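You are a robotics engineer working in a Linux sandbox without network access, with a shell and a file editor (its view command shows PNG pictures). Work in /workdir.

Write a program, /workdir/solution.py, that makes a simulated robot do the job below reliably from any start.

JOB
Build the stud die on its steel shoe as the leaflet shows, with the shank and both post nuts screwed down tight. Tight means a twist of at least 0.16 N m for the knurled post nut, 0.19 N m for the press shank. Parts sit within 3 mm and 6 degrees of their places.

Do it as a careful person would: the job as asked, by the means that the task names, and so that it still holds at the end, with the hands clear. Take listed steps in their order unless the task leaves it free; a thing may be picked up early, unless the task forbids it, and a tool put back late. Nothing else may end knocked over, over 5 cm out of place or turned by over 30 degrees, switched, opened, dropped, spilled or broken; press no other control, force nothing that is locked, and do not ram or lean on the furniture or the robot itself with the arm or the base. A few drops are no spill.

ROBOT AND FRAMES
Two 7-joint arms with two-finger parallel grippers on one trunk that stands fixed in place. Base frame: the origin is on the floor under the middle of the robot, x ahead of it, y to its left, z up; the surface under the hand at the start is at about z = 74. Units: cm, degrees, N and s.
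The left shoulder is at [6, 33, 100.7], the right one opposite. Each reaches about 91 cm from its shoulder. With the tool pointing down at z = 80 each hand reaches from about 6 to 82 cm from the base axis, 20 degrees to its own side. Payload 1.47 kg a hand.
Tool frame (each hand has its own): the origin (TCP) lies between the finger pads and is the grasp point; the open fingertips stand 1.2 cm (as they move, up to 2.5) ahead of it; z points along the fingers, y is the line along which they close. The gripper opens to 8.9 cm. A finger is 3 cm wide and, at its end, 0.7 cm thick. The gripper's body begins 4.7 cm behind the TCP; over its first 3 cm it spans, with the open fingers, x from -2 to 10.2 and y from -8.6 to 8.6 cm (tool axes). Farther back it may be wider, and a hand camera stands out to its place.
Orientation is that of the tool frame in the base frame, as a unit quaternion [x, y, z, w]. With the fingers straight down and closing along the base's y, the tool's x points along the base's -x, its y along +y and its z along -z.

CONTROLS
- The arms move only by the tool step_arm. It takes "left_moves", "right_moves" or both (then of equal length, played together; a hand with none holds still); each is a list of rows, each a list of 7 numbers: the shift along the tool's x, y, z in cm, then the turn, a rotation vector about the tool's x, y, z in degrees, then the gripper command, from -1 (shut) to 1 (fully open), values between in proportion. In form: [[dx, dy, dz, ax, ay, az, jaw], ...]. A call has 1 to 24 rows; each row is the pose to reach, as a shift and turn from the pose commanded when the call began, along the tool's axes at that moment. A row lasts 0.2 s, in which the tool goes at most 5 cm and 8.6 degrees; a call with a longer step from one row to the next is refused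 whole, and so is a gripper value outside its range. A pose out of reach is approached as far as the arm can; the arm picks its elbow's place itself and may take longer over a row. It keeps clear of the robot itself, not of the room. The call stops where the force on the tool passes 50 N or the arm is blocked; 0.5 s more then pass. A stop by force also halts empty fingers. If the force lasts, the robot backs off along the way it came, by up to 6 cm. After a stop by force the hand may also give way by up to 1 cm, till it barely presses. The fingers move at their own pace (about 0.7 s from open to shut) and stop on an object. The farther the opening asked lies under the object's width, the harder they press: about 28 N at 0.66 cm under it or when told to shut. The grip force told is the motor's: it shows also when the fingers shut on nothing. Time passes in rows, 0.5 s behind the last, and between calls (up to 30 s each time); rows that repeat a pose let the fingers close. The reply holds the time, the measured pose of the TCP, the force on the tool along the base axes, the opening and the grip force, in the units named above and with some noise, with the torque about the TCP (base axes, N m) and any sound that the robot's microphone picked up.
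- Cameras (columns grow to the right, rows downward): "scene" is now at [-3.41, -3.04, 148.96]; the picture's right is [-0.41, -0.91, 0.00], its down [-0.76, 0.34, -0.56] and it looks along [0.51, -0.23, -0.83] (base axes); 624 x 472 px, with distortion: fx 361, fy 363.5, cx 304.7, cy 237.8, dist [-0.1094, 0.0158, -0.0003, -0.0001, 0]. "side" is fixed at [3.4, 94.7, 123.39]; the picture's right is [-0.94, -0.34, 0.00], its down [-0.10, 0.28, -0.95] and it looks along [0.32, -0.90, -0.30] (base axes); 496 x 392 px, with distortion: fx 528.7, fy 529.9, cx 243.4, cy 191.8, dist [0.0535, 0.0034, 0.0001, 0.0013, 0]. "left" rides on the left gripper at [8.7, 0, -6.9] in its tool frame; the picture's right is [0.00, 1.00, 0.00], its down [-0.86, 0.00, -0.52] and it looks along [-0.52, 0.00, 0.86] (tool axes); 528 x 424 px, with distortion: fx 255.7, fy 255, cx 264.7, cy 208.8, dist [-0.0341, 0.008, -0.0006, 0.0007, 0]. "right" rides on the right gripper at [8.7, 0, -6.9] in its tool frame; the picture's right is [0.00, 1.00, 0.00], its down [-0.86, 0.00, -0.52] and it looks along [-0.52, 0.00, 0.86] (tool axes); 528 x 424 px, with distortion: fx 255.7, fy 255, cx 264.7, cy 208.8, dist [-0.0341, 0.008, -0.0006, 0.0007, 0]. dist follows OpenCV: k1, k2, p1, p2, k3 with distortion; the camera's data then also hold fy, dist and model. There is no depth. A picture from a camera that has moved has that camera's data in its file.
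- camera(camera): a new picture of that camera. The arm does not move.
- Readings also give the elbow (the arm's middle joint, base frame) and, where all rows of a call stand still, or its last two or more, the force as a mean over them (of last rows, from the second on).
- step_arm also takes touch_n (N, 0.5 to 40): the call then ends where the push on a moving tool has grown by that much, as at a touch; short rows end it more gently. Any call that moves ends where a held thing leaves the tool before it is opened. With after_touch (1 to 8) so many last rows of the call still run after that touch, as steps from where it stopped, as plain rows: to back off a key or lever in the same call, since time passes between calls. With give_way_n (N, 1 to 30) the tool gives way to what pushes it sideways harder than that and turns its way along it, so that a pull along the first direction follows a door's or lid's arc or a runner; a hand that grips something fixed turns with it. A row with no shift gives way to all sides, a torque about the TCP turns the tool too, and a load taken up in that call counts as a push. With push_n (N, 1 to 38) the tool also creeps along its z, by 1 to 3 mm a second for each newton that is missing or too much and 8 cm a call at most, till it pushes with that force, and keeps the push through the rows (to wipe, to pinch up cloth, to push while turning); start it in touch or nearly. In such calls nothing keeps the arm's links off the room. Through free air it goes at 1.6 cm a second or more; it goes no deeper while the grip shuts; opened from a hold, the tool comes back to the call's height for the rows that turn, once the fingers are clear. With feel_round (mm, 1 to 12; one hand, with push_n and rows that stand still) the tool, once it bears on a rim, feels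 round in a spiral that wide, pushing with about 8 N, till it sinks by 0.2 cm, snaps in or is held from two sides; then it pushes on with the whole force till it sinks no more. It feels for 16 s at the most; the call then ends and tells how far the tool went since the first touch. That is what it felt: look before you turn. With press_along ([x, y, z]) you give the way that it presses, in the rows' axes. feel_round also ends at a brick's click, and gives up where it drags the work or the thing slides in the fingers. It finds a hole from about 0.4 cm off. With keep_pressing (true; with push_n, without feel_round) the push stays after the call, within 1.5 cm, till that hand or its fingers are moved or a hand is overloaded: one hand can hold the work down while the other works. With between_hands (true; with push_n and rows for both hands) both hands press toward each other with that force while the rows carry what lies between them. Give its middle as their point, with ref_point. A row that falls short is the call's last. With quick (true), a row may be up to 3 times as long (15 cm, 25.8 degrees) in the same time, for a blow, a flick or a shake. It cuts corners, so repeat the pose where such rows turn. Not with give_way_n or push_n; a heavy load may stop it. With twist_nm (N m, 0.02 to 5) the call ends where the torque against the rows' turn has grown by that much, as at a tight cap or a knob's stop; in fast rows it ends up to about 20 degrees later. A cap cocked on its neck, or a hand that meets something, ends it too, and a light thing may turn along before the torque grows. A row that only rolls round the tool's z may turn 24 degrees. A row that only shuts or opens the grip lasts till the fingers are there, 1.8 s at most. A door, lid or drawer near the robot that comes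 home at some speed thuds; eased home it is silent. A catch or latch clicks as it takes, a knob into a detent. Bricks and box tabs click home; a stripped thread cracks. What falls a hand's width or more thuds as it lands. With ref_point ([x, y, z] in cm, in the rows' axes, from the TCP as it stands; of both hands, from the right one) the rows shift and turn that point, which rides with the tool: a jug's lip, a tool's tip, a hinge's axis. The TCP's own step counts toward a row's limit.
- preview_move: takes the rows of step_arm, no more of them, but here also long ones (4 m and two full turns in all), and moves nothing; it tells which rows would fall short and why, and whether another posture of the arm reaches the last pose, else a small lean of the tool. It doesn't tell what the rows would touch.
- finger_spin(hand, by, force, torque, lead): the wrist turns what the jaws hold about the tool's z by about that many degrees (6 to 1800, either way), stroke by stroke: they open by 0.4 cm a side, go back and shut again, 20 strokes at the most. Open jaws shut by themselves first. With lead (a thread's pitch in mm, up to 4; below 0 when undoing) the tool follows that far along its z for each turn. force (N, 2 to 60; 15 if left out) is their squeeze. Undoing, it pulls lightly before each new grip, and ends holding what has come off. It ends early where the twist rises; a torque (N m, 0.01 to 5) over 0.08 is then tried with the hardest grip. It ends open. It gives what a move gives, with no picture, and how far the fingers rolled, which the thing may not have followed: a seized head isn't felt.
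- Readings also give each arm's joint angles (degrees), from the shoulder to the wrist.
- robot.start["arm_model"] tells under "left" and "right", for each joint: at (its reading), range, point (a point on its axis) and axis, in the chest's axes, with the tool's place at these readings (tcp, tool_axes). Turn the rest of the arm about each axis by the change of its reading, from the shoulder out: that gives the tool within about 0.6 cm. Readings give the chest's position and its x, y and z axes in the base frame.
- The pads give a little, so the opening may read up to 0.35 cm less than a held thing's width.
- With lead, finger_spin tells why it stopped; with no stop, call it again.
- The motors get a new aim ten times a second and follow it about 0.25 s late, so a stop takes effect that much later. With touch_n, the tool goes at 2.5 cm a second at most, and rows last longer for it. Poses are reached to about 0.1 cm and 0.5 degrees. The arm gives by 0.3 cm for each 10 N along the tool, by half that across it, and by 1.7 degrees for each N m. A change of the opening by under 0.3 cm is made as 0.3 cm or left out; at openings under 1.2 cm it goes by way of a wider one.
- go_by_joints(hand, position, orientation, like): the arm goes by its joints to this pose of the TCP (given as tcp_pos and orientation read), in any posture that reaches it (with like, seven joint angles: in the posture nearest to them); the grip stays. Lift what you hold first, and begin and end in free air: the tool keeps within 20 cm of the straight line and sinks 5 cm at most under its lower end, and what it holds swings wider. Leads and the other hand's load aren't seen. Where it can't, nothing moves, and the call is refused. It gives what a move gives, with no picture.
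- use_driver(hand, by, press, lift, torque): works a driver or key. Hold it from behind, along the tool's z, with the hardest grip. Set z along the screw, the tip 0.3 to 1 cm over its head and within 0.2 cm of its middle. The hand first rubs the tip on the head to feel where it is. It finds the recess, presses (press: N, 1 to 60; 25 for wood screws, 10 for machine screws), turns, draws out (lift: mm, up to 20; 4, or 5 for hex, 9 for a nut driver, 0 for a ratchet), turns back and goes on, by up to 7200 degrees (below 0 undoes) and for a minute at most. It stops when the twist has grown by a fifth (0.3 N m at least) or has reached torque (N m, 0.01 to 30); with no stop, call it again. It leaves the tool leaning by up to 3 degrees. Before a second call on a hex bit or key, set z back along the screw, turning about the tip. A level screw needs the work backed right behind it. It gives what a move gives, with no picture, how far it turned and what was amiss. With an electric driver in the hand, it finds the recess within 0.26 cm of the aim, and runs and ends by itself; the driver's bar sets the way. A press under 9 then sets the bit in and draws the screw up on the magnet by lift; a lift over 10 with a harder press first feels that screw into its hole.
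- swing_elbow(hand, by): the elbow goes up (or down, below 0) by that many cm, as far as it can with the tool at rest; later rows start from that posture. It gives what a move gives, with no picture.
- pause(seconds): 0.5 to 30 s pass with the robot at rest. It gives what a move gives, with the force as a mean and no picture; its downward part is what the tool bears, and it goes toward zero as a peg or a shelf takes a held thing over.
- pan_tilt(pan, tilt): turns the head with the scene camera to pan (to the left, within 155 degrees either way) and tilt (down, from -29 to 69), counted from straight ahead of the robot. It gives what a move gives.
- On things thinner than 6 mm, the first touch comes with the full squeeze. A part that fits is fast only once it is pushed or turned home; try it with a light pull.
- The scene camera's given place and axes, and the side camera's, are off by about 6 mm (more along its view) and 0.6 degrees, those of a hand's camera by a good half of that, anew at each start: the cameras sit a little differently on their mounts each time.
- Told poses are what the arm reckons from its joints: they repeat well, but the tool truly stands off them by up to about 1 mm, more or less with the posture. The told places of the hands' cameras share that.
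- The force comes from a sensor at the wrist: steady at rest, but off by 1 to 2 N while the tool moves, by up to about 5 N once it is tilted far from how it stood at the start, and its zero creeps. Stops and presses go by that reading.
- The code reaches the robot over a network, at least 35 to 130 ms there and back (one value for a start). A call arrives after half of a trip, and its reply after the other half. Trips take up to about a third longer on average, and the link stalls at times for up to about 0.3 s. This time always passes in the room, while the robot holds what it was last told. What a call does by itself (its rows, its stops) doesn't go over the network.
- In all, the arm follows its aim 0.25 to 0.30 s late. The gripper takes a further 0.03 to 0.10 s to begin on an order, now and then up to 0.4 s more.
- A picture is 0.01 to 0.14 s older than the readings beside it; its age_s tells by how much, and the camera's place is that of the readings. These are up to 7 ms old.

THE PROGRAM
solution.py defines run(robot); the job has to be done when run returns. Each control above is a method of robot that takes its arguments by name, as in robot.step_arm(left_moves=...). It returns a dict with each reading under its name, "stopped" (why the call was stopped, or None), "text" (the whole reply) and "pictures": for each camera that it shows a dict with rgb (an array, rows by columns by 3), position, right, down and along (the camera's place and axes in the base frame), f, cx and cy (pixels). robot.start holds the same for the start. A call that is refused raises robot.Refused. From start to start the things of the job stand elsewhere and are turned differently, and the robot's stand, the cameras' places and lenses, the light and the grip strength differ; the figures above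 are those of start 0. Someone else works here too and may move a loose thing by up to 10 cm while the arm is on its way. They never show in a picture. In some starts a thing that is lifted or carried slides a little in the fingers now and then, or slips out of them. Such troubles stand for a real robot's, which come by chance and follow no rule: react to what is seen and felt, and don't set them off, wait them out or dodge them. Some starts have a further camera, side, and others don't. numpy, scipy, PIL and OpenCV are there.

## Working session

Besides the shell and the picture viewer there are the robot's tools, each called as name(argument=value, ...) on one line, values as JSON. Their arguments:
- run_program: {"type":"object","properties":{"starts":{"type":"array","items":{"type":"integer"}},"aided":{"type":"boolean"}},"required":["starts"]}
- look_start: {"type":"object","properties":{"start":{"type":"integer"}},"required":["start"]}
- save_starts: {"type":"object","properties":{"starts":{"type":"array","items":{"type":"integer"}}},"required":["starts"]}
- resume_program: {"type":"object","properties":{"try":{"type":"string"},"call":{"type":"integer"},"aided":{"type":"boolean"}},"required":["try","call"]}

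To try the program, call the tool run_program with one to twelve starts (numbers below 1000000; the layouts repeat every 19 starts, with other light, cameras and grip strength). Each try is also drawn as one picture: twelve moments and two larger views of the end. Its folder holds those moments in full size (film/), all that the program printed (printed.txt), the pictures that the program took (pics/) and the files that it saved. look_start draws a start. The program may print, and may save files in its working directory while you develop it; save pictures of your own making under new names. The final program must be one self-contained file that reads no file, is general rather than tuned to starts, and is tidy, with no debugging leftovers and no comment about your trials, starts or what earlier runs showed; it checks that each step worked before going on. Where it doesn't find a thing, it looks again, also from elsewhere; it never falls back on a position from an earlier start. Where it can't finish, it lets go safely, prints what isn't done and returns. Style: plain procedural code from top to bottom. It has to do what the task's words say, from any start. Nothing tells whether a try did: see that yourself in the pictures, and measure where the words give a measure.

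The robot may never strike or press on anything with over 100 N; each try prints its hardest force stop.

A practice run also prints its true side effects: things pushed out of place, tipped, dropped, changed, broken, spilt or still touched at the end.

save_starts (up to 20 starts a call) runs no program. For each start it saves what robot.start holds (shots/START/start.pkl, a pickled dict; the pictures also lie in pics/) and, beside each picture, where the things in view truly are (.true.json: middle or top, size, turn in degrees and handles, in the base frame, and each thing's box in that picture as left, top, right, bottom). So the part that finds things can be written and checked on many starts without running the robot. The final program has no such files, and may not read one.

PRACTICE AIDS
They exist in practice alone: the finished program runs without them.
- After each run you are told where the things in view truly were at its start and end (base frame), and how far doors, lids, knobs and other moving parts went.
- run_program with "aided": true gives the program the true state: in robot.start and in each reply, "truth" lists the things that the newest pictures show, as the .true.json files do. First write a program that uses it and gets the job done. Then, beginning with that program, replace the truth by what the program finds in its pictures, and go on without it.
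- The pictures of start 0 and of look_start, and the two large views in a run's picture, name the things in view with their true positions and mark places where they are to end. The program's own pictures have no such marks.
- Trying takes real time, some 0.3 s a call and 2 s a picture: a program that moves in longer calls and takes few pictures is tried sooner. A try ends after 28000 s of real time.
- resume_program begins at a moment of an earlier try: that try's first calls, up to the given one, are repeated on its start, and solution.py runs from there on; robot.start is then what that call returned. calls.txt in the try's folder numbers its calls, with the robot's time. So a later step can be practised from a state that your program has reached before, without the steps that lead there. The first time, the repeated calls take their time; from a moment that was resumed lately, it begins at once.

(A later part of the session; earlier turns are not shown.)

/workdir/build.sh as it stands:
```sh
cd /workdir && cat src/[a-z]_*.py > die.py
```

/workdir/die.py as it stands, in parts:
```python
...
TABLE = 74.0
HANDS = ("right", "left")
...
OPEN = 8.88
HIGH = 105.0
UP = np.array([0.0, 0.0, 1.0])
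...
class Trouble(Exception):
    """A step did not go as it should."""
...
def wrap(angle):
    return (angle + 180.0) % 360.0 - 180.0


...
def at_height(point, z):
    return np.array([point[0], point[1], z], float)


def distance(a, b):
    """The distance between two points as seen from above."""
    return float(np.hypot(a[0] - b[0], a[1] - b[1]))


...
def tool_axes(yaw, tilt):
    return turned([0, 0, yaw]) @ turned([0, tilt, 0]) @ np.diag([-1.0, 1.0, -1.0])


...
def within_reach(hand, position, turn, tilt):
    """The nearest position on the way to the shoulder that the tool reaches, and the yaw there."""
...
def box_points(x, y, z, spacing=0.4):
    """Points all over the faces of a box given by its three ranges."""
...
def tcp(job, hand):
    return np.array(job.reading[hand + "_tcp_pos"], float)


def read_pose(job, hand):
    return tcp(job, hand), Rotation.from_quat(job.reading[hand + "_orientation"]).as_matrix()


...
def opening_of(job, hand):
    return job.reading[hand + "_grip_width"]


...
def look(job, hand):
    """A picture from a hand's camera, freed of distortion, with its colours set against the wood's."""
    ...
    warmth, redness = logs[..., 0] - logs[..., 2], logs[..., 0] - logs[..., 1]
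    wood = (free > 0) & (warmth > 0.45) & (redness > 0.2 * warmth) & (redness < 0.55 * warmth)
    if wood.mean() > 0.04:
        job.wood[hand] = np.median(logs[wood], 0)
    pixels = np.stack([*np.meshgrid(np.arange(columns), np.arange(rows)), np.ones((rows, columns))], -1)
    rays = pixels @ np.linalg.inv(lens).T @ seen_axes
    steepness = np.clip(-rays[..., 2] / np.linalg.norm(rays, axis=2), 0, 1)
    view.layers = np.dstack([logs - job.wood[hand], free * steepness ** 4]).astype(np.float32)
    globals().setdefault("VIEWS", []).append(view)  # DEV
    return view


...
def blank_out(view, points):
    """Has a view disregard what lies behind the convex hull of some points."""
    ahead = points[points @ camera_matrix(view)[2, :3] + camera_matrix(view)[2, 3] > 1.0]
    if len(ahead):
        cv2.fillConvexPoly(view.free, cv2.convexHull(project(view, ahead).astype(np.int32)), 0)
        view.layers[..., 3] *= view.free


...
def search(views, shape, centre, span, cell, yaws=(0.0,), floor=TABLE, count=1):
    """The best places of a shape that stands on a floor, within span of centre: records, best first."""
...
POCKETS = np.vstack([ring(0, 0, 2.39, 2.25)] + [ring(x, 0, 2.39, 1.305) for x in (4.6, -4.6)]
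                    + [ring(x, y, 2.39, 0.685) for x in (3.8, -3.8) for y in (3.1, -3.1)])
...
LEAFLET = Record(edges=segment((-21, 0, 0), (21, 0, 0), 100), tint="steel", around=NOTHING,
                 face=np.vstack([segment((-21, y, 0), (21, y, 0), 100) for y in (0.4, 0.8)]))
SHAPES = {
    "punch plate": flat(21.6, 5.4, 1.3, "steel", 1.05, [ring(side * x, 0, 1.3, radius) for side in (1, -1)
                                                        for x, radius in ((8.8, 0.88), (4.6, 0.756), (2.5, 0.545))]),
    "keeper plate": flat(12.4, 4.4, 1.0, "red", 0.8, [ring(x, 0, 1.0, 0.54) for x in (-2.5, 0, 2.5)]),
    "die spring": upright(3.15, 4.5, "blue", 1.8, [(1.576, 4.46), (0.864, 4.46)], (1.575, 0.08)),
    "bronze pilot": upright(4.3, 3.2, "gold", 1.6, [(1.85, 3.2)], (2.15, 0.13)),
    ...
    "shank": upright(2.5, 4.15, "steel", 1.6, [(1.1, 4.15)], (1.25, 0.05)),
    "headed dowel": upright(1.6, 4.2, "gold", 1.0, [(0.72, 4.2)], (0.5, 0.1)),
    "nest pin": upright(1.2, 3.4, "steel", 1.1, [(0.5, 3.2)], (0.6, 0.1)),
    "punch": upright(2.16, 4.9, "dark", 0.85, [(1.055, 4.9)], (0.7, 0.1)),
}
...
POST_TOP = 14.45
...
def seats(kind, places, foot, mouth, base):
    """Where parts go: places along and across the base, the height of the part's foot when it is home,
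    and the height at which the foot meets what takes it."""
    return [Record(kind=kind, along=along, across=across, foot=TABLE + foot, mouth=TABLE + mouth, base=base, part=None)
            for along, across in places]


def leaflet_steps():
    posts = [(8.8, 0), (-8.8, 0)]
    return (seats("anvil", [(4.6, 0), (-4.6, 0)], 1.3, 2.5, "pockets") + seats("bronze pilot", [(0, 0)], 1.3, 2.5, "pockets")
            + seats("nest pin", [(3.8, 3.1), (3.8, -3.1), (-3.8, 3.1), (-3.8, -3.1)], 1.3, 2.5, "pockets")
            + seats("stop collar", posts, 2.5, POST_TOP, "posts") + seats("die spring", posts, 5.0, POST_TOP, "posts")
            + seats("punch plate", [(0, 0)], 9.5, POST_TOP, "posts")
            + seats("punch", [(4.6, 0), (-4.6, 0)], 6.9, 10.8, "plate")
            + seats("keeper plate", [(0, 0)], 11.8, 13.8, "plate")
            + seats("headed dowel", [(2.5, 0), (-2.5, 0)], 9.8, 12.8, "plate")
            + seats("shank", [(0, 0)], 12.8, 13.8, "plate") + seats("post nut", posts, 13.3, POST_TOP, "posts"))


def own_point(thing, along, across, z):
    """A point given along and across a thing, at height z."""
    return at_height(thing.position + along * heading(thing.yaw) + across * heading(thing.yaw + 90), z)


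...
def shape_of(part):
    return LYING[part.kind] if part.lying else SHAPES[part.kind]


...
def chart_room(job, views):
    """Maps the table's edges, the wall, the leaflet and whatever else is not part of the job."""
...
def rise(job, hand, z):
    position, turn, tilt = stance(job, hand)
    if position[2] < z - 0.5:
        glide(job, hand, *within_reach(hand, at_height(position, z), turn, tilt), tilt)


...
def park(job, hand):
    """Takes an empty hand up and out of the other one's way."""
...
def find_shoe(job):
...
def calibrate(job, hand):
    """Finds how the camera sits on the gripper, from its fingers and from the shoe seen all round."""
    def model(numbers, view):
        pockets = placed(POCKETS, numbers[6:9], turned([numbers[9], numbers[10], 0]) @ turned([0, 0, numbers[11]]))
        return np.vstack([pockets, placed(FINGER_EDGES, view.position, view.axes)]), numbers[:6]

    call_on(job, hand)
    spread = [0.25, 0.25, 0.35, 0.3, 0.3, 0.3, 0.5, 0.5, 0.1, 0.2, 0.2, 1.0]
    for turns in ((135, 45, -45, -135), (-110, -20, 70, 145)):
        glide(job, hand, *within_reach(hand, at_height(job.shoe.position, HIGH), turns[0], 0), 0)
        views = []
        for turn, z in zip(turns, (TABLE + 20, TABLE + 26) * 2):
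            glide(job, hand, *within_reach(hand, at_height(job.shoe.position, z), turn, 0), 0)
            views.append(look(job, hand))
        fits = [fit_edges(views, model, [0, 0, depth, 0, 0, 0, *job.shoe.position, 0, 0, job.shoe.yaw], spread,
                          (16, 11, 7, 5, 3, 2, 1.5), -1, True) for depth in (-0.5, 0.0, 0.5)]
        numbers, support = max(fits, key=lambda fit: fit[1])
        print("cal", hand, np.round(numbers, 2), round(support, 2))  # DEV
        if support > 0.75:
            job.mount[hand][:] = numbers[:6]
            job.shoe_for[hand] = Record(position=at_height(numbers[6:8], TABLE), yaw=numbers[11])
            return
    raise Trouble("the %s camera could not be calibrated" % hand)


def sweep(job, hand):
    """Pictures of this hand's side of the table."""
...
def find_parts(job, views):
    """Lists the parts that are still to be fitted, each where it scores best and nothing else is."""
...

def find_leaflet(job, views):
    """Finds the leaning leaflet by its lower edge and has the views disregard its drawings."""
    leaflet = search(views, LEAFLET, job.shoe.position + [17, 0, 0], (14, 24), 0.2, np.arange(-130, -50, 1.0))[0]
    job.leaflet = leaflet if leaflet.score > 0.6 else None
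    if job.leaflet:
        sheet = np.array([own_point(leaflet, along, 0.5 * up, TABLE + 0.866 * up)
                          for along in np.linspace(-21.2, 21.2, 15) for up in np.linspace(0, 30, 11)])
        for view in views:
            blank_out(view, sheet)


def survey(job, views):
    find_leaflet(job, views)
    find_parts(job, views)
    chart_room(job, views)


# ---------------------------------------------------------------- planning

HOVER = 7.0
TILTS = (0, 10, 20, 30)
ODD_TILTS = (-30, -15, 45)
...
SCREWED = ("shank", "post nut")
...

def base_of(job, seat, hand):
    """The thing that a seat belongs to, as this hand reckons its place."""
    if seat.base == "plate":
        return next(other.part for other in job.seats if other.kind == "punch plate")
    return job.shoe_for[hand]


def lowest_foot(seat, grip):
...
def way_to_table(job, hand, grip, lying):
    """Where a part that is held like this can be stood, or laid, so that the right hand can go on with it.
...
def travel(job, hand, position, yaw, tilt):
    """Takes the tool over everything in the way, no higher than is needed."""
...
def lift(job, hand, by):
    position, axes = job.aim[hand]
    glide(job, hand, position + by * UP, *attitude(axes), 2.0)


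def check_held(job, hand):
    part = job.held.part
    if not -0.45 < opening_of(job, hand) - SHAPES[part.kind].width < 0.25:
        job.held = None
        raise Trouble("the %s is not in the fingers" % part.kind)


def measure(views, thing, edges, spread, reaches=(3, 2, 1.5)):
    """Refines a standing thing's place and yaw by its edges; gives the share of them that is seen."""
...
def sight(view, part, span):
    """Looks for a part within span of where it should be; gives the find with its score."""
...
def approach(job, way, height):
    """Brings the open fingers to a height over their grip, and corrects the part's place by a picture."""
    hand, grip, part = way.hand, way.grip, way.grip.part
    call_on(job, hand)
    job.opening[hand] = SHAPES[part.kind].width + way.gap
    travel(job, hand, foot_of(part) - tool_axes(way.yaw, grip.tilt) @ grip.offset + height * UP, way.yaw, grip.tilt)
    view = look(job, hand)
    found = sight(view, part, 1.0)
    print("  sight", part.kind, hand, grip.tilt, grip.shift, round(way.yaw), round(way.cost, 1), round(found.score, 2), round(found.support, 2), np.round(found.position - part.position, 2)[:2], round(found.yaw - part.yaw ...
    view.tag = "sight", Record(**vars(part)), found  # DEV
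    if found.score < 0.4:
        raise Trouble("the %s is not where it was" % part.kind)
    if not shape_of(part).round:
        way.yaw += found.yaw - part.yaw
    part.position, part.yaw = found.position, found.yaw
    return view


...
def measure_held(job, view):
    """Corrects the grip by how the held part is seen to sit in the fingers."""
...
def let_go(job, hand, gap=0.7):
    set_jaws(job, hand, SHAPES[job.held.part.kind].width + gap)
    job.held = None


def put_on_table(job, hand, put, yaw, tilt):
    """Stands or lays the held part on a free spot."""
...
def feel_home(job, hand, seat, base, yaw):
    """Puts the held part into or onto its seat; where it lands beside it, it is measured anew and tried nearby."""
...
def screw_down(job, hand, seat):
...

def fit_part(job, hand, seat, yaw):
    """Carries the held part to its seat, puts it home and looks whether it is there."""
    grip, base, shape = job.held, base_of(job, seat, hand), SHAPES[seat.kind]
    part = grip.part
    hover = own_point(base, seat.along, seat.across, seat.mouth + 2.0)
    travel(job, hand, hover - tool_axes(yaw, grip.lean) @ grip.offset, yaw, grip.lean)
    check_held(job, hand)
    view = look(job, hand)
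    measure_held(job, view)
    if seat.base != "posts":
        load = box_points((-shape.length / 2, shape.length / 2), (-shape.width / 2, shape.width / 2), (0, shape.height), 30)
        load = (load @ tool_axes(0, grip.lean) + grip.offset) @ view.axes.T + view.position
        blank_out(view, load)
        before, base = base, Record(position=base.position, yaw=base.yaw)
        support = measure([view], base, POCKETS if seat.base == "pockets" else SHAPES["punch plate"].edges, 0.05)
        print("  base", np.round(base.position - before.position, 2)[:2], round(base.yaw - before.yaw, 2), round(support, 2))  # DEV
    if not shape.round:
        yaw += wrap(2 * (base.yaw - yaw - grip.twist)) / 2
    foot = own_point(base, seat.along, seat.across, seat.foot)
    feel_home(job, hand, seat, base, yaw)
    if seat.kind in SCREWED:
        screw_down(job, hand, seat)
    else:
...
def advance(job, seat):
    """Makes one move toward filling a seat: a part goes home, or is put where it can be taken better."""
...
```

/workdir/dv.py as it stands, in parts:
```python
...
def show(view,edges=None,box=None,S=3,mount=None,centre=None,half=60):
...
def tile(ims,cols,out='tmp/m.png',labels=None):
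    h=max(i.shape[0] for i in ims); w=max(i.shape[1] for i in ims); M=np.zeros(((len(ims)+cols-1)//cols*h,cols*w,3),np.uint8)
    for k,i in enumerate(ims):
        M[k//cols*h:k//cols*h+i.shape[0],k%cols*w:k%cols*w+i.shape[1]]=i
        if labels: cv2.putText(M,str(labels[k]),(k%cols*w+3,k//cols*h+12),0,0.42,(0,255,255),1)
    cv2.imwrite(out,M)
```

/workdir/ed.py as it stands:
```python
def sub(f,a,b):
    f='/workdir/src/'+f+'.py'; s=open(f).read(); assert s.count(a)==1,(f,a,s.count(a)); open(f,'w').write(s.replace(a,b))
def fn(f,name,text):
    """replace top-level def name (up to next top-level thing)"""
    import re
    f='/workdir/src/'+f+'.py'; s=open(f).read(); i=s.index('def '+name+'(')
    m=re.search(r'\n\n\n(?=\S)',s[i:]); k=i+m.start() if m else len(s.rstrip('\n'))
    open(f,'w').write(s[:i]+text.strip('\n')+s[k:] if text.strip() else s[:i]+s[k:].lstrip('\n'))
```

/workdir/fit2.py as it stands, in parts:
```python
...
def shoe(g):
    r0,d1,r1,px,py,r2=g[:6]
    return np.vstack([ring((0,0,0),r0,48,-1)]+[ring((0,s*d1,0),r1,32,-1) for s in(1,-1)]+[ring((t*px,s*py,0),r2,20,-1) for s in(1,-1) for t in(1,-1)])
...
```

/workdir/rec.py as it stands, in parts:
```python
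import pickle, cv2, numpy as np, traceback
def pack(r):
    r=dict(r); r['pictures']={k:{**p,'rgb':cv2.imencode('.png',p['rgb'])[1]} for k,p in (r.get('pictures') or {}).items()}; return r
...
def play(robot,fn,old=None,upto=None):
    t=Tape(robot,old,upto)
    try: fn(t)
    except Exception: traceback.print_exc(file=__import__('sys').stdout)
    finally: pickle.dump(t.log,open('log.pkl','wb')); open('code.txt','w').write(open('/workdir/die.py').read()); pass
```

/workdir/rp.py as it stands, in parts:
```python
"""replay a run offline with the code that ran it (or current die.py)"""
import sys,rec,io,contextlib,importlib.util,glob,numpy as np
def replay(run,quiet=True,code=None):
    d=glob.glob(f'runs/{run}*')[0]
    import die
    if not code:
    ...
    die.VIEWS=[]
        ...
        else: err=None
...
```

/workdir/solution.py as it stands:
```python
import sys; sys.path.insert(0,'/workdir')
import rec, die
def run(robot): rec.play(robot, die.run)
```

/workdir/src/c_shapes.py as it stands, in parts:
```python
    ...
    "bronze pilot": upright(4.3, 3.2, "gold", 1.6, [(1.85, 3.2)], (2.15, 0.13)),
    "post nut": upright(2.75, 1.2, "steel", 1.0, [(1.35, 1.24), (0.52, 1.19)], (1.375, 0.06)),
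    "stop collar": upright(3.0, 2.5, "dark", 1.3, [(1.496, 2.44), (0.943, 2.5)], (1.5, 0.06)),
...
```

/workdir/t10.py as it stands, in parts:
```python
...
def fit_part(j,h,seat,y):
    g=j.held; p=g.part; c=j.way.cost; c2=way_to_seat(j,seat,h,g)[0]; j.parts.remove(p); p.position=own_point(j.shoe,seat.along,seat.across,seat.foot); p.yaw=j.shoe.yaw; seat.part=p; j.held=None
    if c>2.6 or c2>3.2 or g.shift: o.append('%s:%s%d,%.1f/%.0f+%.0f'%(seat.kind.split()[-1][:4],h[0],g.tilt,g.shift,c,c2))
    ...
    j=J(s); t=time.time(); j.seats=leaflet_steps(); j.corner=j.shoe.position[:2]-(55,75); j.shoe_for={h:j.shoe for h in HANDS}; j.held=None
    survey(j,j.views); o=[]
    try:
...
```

View /workdir/runs/018_start0/film.png

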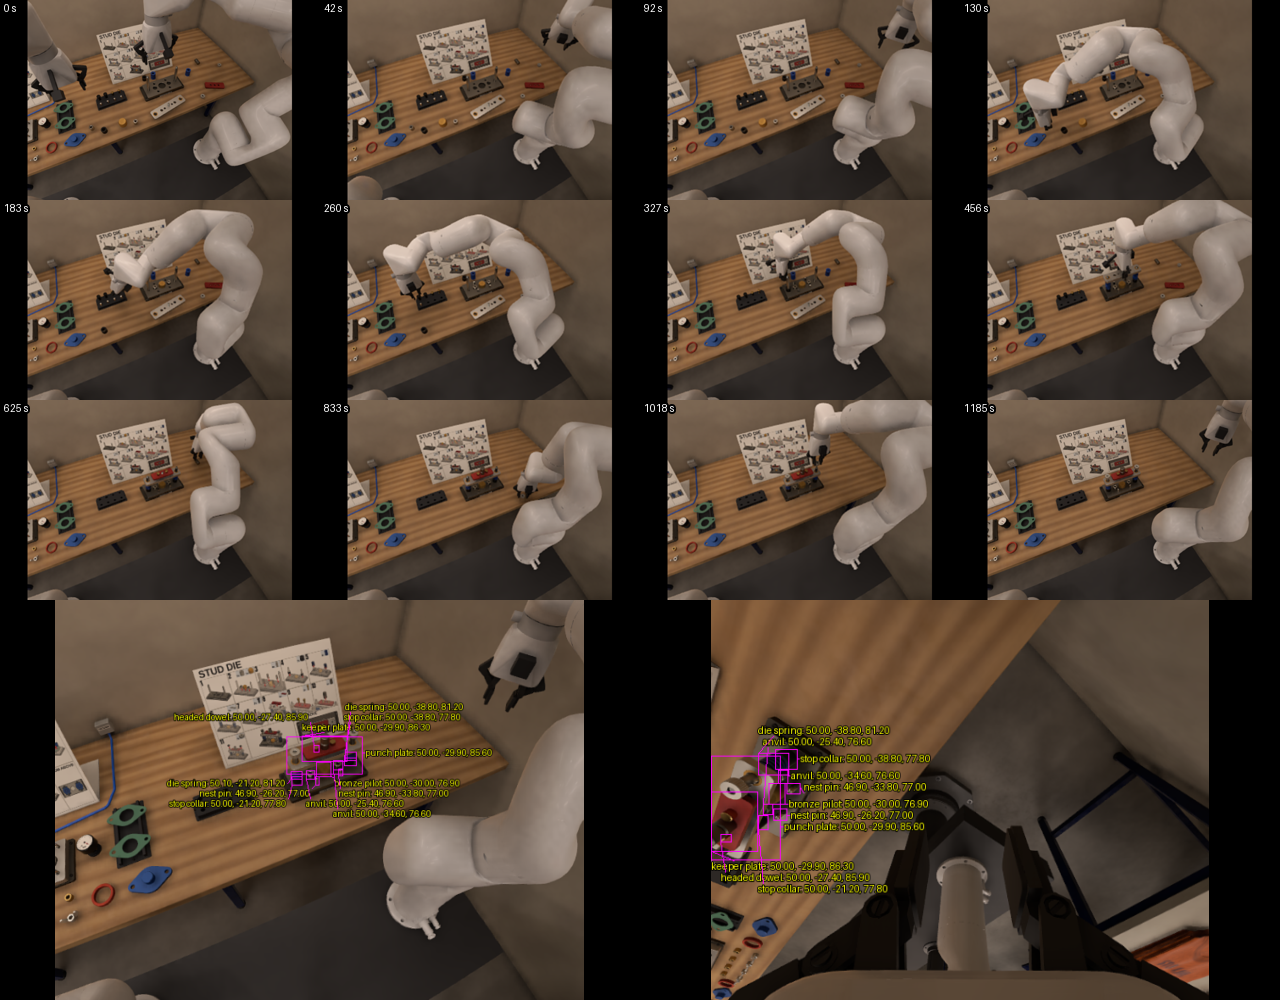

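```bash
cd /workdir && cp die.py tmp/die018.py && grep -v -e '^  down' -e '^  grip' runs/018_start0/printed.txt | sed -n '4,112p' | cut -c1-110 | tr '\n' '|' | sed 's/|\([a-z]\)/\n\1/g; s/  */ /g'
```

```text
anvil 76.8 call 44| sight anvil right 10 0.0 220 0.8 0.77 0.76 [ 0.03 -0.06] -0.0| held [-0.06 0. -0. ] [-0.06 0. ] 0.75| base [ 0.03 -0.02] 0.32 0.59| in -0.01 [ 0. -0.02]| check 0.77 0.59 [-0.05 0.01] -90.3
anvil 117.9 call 59| sight anvil right 10 0.0 260 0.8 0.87 0.82 [-0.06 0.01] 0.0| held [-0.02 -0. 0.01] [-0.52 -0. ] 0.65| base [-0.01 -0. ] -0.04 0.95| in 0.03 [-0.04 0.01]| check 0.94 0.8 [-0.04 0.04] -90.0
bronze pilot 146.3 call 74| sight bronze pilot right 0 0.0 230 0.0 0.68 0.84 [-0.05 0.04] -0.0| held [0.01 0.01 0.03] [0.22 0. ] 0.97| base [-0.02 -0.03] -0.05 0.68| lower 0.69 [0.03 0.03] [1.1 1.9 0. ]| in -0.01 [-0. -0.03]| check 0.78 0.84 [-0.04 0.01] -90.0
nest pin 175.7 call 91| sight nest pin right 20 0.0 210 2.4 0.92 0.68 [ 0.03 -0.02] 0.0| held [-0.03 -0.04 0. ] [-0.5 -0. ] 0.75| base [ 0. -0.01] 0.04 0.66| in 0.03 [0.03 0.01]| check 0.74 0.59 [0.02 0.01] -90.1
nest pin 202.1 call 105| sight nest pin right 0 0.0 190 0.8 0.87 0.64 [-0.02 -0.02] 0.0| held [0.03 0.01 0. ] [0.26 0. ] 0.64| base [-0.02 -0.03] 0.03 0.56| in 0.04 [0.01 0.02]| check 0.75 0.59 [-0.01 -0. ] -90.1
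nest pin 227.9 call 119| sight nest pin right 20 0.0 220 2.4 0.91 0.64 [-0.02 -0.01] -0.0| held [-0.01 0.03 -0. ] [ 0.08 -0. ] 0.8| base [-0.02 0. ] -0.03 0.69| in 0.03 [ 0.03 -0.02]| check 0.75 0.45 [0.02 0.03] -90.0
nest pin 254.6 call 133| sight nest pin right 0 0.0 190 0.3 0.85 0.55 [-0.02 -0.04] 0.0| held [-0.01 -0.01 0. ] [-0.14 -0. ] 0.42| base [-0.04 0.02] 0.01 0.58| in 0.02 [ 0.03 -0.02]| check 0.79 0.64 [ 0.06 -0.02] -90.0
stop collar 281.0 call 147| sight stop collar right 0 0.0 230 0.0 0.83 0.6 [-0.05 0.04] -0.0| held [-0.02 0.01 0.02] [ 0.32 -0. ] 0.62| in 4.15 [ 0.06 -0.04]| check 0.63 0.5 [-0.03 0.06] -90.0
stop collar 318.4 call 163| sight stop collar right 0 0.0 230 2.5 0.84 0.68 [0. 0.16] -0.0| held [-0.09 0.01 0.03] [0.01 0. ] 0.84| in 4.01 [-0.02 -0.01]| check 0.58 0.45 [ 0.03 -0. ] -90.0
die spring 354.1 call 179| sight die spring right 0 0.0 160 0.0 0.93 0.97 [0.09 0.04] 0.0| held [-0.04 -0.01 0.03] [-0.52 0. ] 0.74| in 0.09 [ 0.03 -0.05]| check 0.49 0.7 [-0.08 0.06] -90.0
die spring 392.9 call 196| sight die spring right 0 0.0 270 0.5 0.91 0.78 [0.01 0.16] -0.0| held [-0.05 0. 0.01] [-0.13 -0. ] 0.85| in 0.09 [-0.01 0.03]| check 0.55 0.68 [-0.07 -0.04] -90.0
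punch plate 433.1 call 213| sight punch plate right 0 0.0 279 0.2 0.82 0.79 [ 0.06 -0.1 ] 1.1| held [0.03 0.01 0.02] [-0.01 0.17] 0.63| in -0.05 [0. 0.05]| check 0.74 0.68 [-0.03 0. ] -0.2
punch 464.5 call 228| sight punch right 0 0.0 270 0.1 0.8 0.79 [-0.15 -0.08] 0.0| held [-0.28 0.01 -0. ] [-2.17 0. ] 0.55| base [ 0.01 -0.06] -0.11 0.7| lower 2.8 [ 0.06 -0.02] [-0. -1. 0.6]| in 0.02 [-0. -0.05]| check 0.85 0.75 [-0.15 0.02] -89.7
punch 498.1 call 245| sight punch right 0 0.0 260 0.1 0.7 0.68 [-0.14 0.03] 0.0| held [-0.26 -0.01 -0. ] [-2.43 0. ] 0.47| base [0.04 0.03] -0.11 0.64| lower 2.81 [-0.03 0.05] [0.6 0.9 0.2]| in -0.01 [-0.03 0.07]| check 0.83 0.75 [-0.17 -0.03] -89.7
keeper plate 534.4 call 264| sight keeper plate right 0 0.0 63 0.2 0.88 0.67 [-0.16 -0.13] 1.1| held [0.05 0. 0.04] [-0.25 -0.01] 0.62| base [-0.01 -0.11] 0.09 0.51| lower 1.69 [ 0.02 -0. ] [0.3 1. 0.2]| in -0.05 [0.01 0.04]| check 0.83 0.73 [-0.18 0.02] -0.2
headed dowel 565.3 call 282| sight headed dowel right 0 0.0 260 0.1 0.92 0.79 [-0.09 0.02] 0.0| held [-0.09 0. 0. ] [-0.84 0. ] 0.84| base [ 0.04 -0.13] 0.13 0.41| in 0.02 [0.01 0.03]| check 0.82 0.54 [-0.23 -0.03] -90.0
headed dowel 593.6 call 297| sight headed dowel right 0 0.0 210 0.0 0.94 0.75 [0.09 0.06] -0.0| held [-0.18 0.01 0. ] [-0.94 -0. ] 0.84| base [0. 0.] 0.0 0.32| in 0.02 [ 0.05 -0.02]| check 0.81 0.54 [-0.01 0.06] -89.8
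shank 621.4 call 312| sight shank right 0 0.0 180 0.0 0.56 1.0 [-0.18 -0.18] -9.0| end shade 1.05| sight shank right 50 0.0 171 4.0 0.8 1.0 [0.18 0.06] 1.5| stood True [-0.05 -0.05 -0.13]| sight shank right 0 0.0 160 0.0 0.85 0.69 [-0.03 -0.06] 260.2| held [0.02 0. 0.01] [-0.52 -0. ] 0.88| base [ 0.07 -0.06] 0.19 0.42|
```

```bash
cd /workdir && ls -l --time-style=full-iso runs/018_start0/log.pkl solution.py | cut -c25-90; python3 - <<'EOF'
from dv import *
from rp import replay
j,V=replay('018')
ims=[];lab=[];seen=set()
for v in V:
    t=getattr(v,'tag',None)
    if t and t[0]=='held' and t[1] not in seen and t[1] not in('anvil','bronze pilot','nest pin'):
        seen.add(t[1]); big='plate' in t[1]
        ims.append(show(v,t[3],centre=t[3][:,:3].mean(0),half=170 if big else 56,S=1 if big else 3)); lab.append(t[1])
    if t and t[0]=='end': ims.append(show(v,centre=t[1].position+UP,half=56,S=3)); lab.append('end')
    if t and t[0]=='check' and t[1].kind in('post nut','shank'): ims.append(show(v,centre=t[1].position+UP*SHAPES[t[1].kind].height,half=56,S=3)); lab.append('check')
tile(ims,4,labels=lab)
EOF
```

```text
 24926902 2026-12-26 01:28:34.220564047 +0000 runs/018_start0/log.
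       99 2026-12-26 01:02:58.068490609 +0000 solution.py
replay 018 None
```

View /workdir/tmp/m.png

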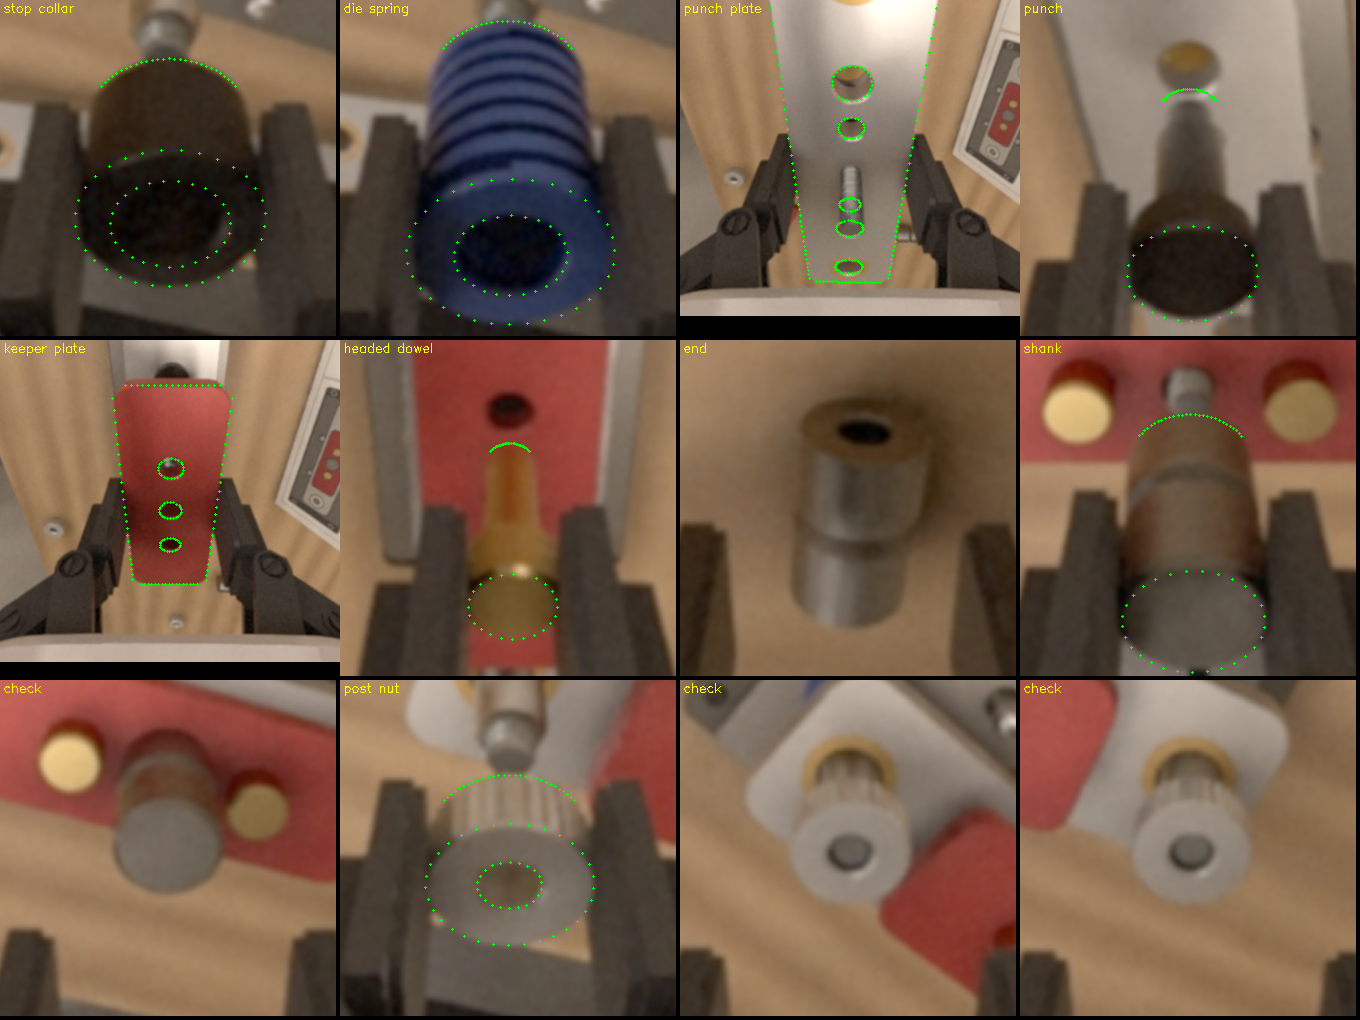

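```bash
cd /workdir && ls -l --time-style=full-iso runs/01[0-2]*/log.pkl runs/01[0-2]*/printed.txt | awk '{print $7,$9}' | cut -c1-8,19-60 | grep log | sort; ls -l --time-style=full-iso runs/018_start0/pics | awk '{print substr($7,1,8),$9}' | sed -n '2p;40p;80p;120p;$p'; ls -ld --time-style=full-iso runs/01[4-8]*/film.png | awk '{print substr($7,1,8),$9}'; nproc; free -g | head -2
```

```text
23:32:00 runs/010_start30/log.pkl
23:32:01 runs/010_start19/log.pkl
23:32:03 runs/010_start28/log.pkl
23:33:36 runs/011_start26/log.pkl
23:33:37 runs/011_start23/log.pkl
23:33:37 runs/011_start24/log.pkl
23:33:41 runs/011_start20/log.pkl
23:33:56 runs/011_start21/log.pkl
23:34:00 runs/011_start25/log.pkl
23:34:01 runs/011_start22/log.pkl
23:34:03 runs/011_start27/log.pkl
23:35:36 runs/012_start29/log.pkl
23:35:38 runs/012_start36/log.pkl
23:35:39 runs/012_start35/log.pkl
23:35:44 runs/012_start33/log.pkl
23:35:59 runs/012_start34/log.pkl
23:36:02 runs/012_start31/log.pkl
23:36:05 runs/012_start37/log.pkl
23:36:08 runs/012_start32/log.pkl
00:00:00 000_left.json
00:00:00 052_left.json
00:00:00 165_right.json
00:00:00 286_right.json
00:00:00 427_right.png
00:00:00 runs/014_start0/film.png
00:00:00 runs/015_start0/film.png
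00:00:00 runs/016_start0/film.png
00:00:00 runs/017_start11/film.png
00:00:00 runs/018_start0/film.png
2
               total        used        free      shared  buff/cache   available
Mem:               3           0           3           0           0           3
```

```bash
cd /workdir
python3 - <<'EOF'
from ed import *
sub('b_see','''    globals().setdefault("VIEWS", []).append(view)  # DEV''','''    globals().get("VIEWS", []).append(view)  # DEV''')
sub('c_shapes','''[(1.055, 4.9)], (0.7, 0.1))''','''[(1.055, 4.9)], (0.45, 0.1))''')
sub('c_shapes','''[(0.72, 4.2)], (0.5, 0.1))''','''[(0.72, 4.2)], (0.5, 0.25))''')
sub('c_shapes','''10.8, "plate")
            + seats("keeper plate", [(0, 0)], 11.8, 13.8, "plate")
            + seats("headed dowel", [(2.5, 0), (-2.5, 0)], 9.8, 12.8, "plate")
            + seats("shank", [(0, 0)], 12.8, 13.8, "plate")''','''10.8, "punch plate")
            + seats("keeper plate", [(0, 0)], 11.8, 13.8, "punch plate")
            + seats("headed dowel", [(2.5, 0), (-2.5, 0)], 9.8, 12.8, "keeper plate")
            + seats("shank", [(0, 0)], 12.7, 13.7, "keeper plate")''')
fn('e_handle','base_of','''
def base_of(job, seat, hand):
    """The thing that a seat belongs to, as this hand reckons its place."""
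    if seat.base in SHAPES:
        return next(other.part for other in job.seats if other.kind == seat.base)
    return job.shoe_for[hand]
''')
sub('e_handle','''POCKETS if seat.base == "pockets" else SHAPES["punch plate"].edges, 0.05)''','''SHAPES[seat.base].edges if seat.base in SHAPES else POCKETS, 0.04)''')
fn('e_handle','check_held','''
def holds(job, hand):
    return job.held is not None and -0.45 < opening_of(job, hand) - SHAPES[job.held.part.kind].width < 0.25


def check_held(job, hand):
    if not holds(job, hand):
        raise Trouble("the %s is not in the fingers" % job.held.part.kind)
''')
sub('e_handle','''    found = sight(view, part, 1.0)
    print("  sight"''','''    found = sight(view, part, 1.6 if shape_of(part).round else 3.0)
    print("  sight"''')
sub('e_handle','''    if found.score < 0.4:
''','''    if found.score < 0.45 or distance(found.position, part.position) > 0.9:
''')
fn('e_handle','fit_part','''
def is_home(job, hand, seat, part):
    """Whether a part is seen at its seat; where it is not, the hand looks from other sides too."""
    for turn in (None, 0, 90, -90):
        if turn is not None:
            travel(job, hand, *within_reach(hand, at_height(part.position, TABLE + 23.0), turn, 0), 0)
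        view = look(job, hand)
        found = sight(view, part, 0.8)
        view.tag = "check", Record(**vars(part)), found  # DEV
        print("  check", round(found.score, 2), round(found.support, 2), np.round((found.position - part.position) @ view.axes, 2)[:2], round(found.yaw - part.yaw, 1))  # DEV
        if found.score > 0.42 and distance(found.position, part.position) < 0.3:
            if not shape_of(part).round:
                part.position, part.yaw = found.position, found.yaw
            return True
    return False


def fit_part(job, hand, seat, yaw):
    """Carries the held part to its seat, puts it home and looks whether it is there."""
    grip, base, shape = job.held, base_of(job, seat, hand), SHAPES[seat.kind]
    hover = own_point(base, seat.along, seat.across, seat.mouth + 2.0)
    travel(job, hand, hover - tool_axes(yaw, grip.lean) @ grip.offset, yaw, grip.lean)
    check_held(job, hand)
    view = look(job, hand)
    measure_held(job, view)
    part = Record(kind=seat.kind, lying=False, position=own_point(base, seat.along, seat.across, seat.foot), yaw=base.yaw)
    if seat.base != "posts":
        load = box_points((-shape.length / 2, shape.length / 2), (-shape.width / 2, shape.width / 2), (0, shape.height), 30)
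        blank_out(view, (load @ tool_axes(0, grip.lean) + grip.offset) @ view.axes.T + view.position)
        base = Record(position=base.position, yaw=base.yaw)
        support = measure([view], base, SHAPES[seat.base].edges if seat.base in SHAPES else POCKETS, 0.04)
        print("  base", np.round((base.position - base_of(job, seat, hand).position) @ view.axes, 2)[:2], round(base.yaw - part.yaw, 2), round(support, 2))  # DEV
    if not shape.round:
        yaw += wrap(2 * (base.yaw - yaw - grip.twist)) / 2
    feel_home(job, hand, seat, base, yaw)
    if seat.kind in SCREWED:
        screw_down(job, hand, seat)
    else:
        let_go(job, hand)
    lift(job, hand, max(6.0, TABLE + POST_TOP + 3.0 - tcp(job, hand)[2] if seat.base == "posts" else 0))
    job.parts.remove(grip.part)
    if not is_home(job, hand, seat, part):
        raise Trouble("the %s is not at its seat" % seat.kind)
    seat.part = part
''')
fn('e_handle','run','''
def free_hand(job):
    """Puts what the working hand still holds on the table, and takes the hand up."""
    hand = job.working
    if holds(job, hand):
        lift(job, hand, 3.0)
        place = way_to_table(job, hand, job.held, job.held.part.lying)
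        if place:
            put_on_table(job, hand, *place)
    job.held = None
    lift(job, hand, 4.0)
    rise(job, hand, HIGH)


def fill(job, seat):
    """Fills a seat; after any trouble the hand is freed and the table is surveyed anew."""
    for _ in range(8):
        try:
            advance(job, seat)
        except Trouble as trouble:
            print("%s; looking again" % trouble)
            print("TROUBLE at call", len(job.robot.log) - 1, job.reading["time"], tcp(job, job.working), opening_of(job, job.working))  # DEV
            free_hand(job)
            survey(job, [view for hand in sorted(HANDS, key=lambda hand: hand != job.working) for view in sweep(job, hand)])
        if seat.part:
            return
    raise Trouble("the %s could not be fitted" % seat.kind)


def run(robot):
    job = Record(robot=robot, reading=robot.start, working="right", held=None, seats=leaflet_steps(), parts=[], shoe_for={},
                 opening={hand: OPEN for hand in HANDS}, mount={hand: np.zeros(6) for hand in HANDS},
                 wood={hand: np.log([0.7, 0.5, 0.3]) for hand in HANDS})
    job.aim = {hand: read_pose(job, hand) for hand in HANDS}
    globals()["JOB"] = job  # DEV
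    np.set_printoptions(suppress=True, linewidth=200)  # DEV
    job.shoe = find_shoe(job)
    views = []
    for hand in HANDS:
        calibrate(job, hand)
        views += sweep(job, hand)
    job.shoe = job.shoe_for["right"]
    job.corner = job.shoe.position[:2] - (55, 75)
    find_leaflet(job, views)
    survey(job, views)
    chart_room(job, views)
    del views
    if "HOOK" in globals(): return HOOK(job)  # DEV
    for seat in job.seats:
        print(seat.kind, job.reading["time"], "call", len(robot.log) - 1)  # DEV
        fill(job, seat)
    park(job, job.working)
    print("DONE")  # DEV
''')
fn('d_survey','find_leaflet','''
def find_leaflet(job, views):
    """Finds the leaning leaflet by its lower edge."""
    leaflet = search(views, LEAFLET, job.shoe.position + [17, 0, 0], (14, 24), 0.2, np.arange(-130, -50, 1.0))[0]
    job.leaflet = leaflet if leaflet.score > 0.6 else None
''')
fn('d_survey','survey','''
def survey(job, views):
    """Lists the loose parts, with the leaflet's drawings of them left out of the views."""
    if job.leaflet:
        sheet = np.array([own_point(job.leaflet, along, 0.5 * up, TABLE + 0.866 * up)
                          for along in np.linspace(-21.2, 21.2, 15) for up in np.linspace(0, 30, 11)])
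        for view in views:
            blank_out(view, sheet)
    find_parts(job, views)
''')
sub('d_survey','''        print("cal", hand, np.round(numbers, 2), round(support, 2))  # DEV''','''        print("cal", hand, np.round(numbers, 2), round(support, 2))  # DEV''')
s=open('rec.py').read()
s=s.replace("""    try: fn(t)
    except Exception: traceback.print_exc(file=__import__('sys').stdout)
    finally: pickle.dump""","""    import contextlib
    f=open('out.txt','w',buffering=1)
    try:
        with contextlib.redirect_stdout(f): fn(t)
    except Exception: traceback.print_exc(file=f)
    finally: f.close(); print(' / '.join(l.strip()[:90] for l in open('out.txt') if 'looking again' in l or l.startswith(('DONE','die.','Not done')) or 'Error' in l or 'Refused' in l)[:500]); pickle.dump""")
s=s.replace("open('code.txt','w').write(open('/workdir/die.py').read())","open('code.txt','w').write(CODE)").replace("def pack(r)","CODE=open('/workdir/die.py').read()\ndef pack(r)",1)
open('rec.py','w').write(s)
s=open('t10.py').read().replace("survey(j,j.views); o=[]","find_leaflet(j,j.views); survey(j,j.views); chart_room(j,j.views); o=[]").replace("p.position=own_point","p.position=own_point"); open('t10.py','w').write(s)
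EOF
sh build.sh; python3 t10.py 19 26 | cut -c1-250; python3 - <<'EOF' | tail -42 | cut -c1-100 | grep -e held -e base -e replay | tr '\n' '|'
from rp import replay
replay('018',False,True)
EOF
```

```text
plate [92] plate [84] spring [89, 84, 53] pilot [92, 38] nut [93, 91, 61] collar [88, 77, 46] anvil [94, 87, 64] shank [60, 34] dowel [95, 93, 32] pin [94, 94, 93, 92, 51] punch [81, 75, 43] 
19 coll:r10,0.9/3+1 STAND shan:r50,0.0/4 25
plate [91] plate [85] spring [92, 90, 57] pilot [91, 40] nut [95, 94, 72] collar [89, 87, 46] anvil [88, 86, 57] shank [76, 32] dowel [94, 92, 28] pin [94, 93, 93, 92, 45] punch [75, 65, 48] 
26 anvi:r30,0.0/3+1 STAND shan:r50,0.0/4 22
  base [-0.13  0.01] -0.07 0.6|  held [0.02 0.   0.01] [-0.52 -0.  ] 0.88|  base [0. 0.] 0.0 0.34|  held [ 0.02 -0.   -0.01] [0.36 0.  ] 0.64|  held [ 0.06 -0.01  0.  ] [0.21 0.  ] 0.79|replay 018 None|
```

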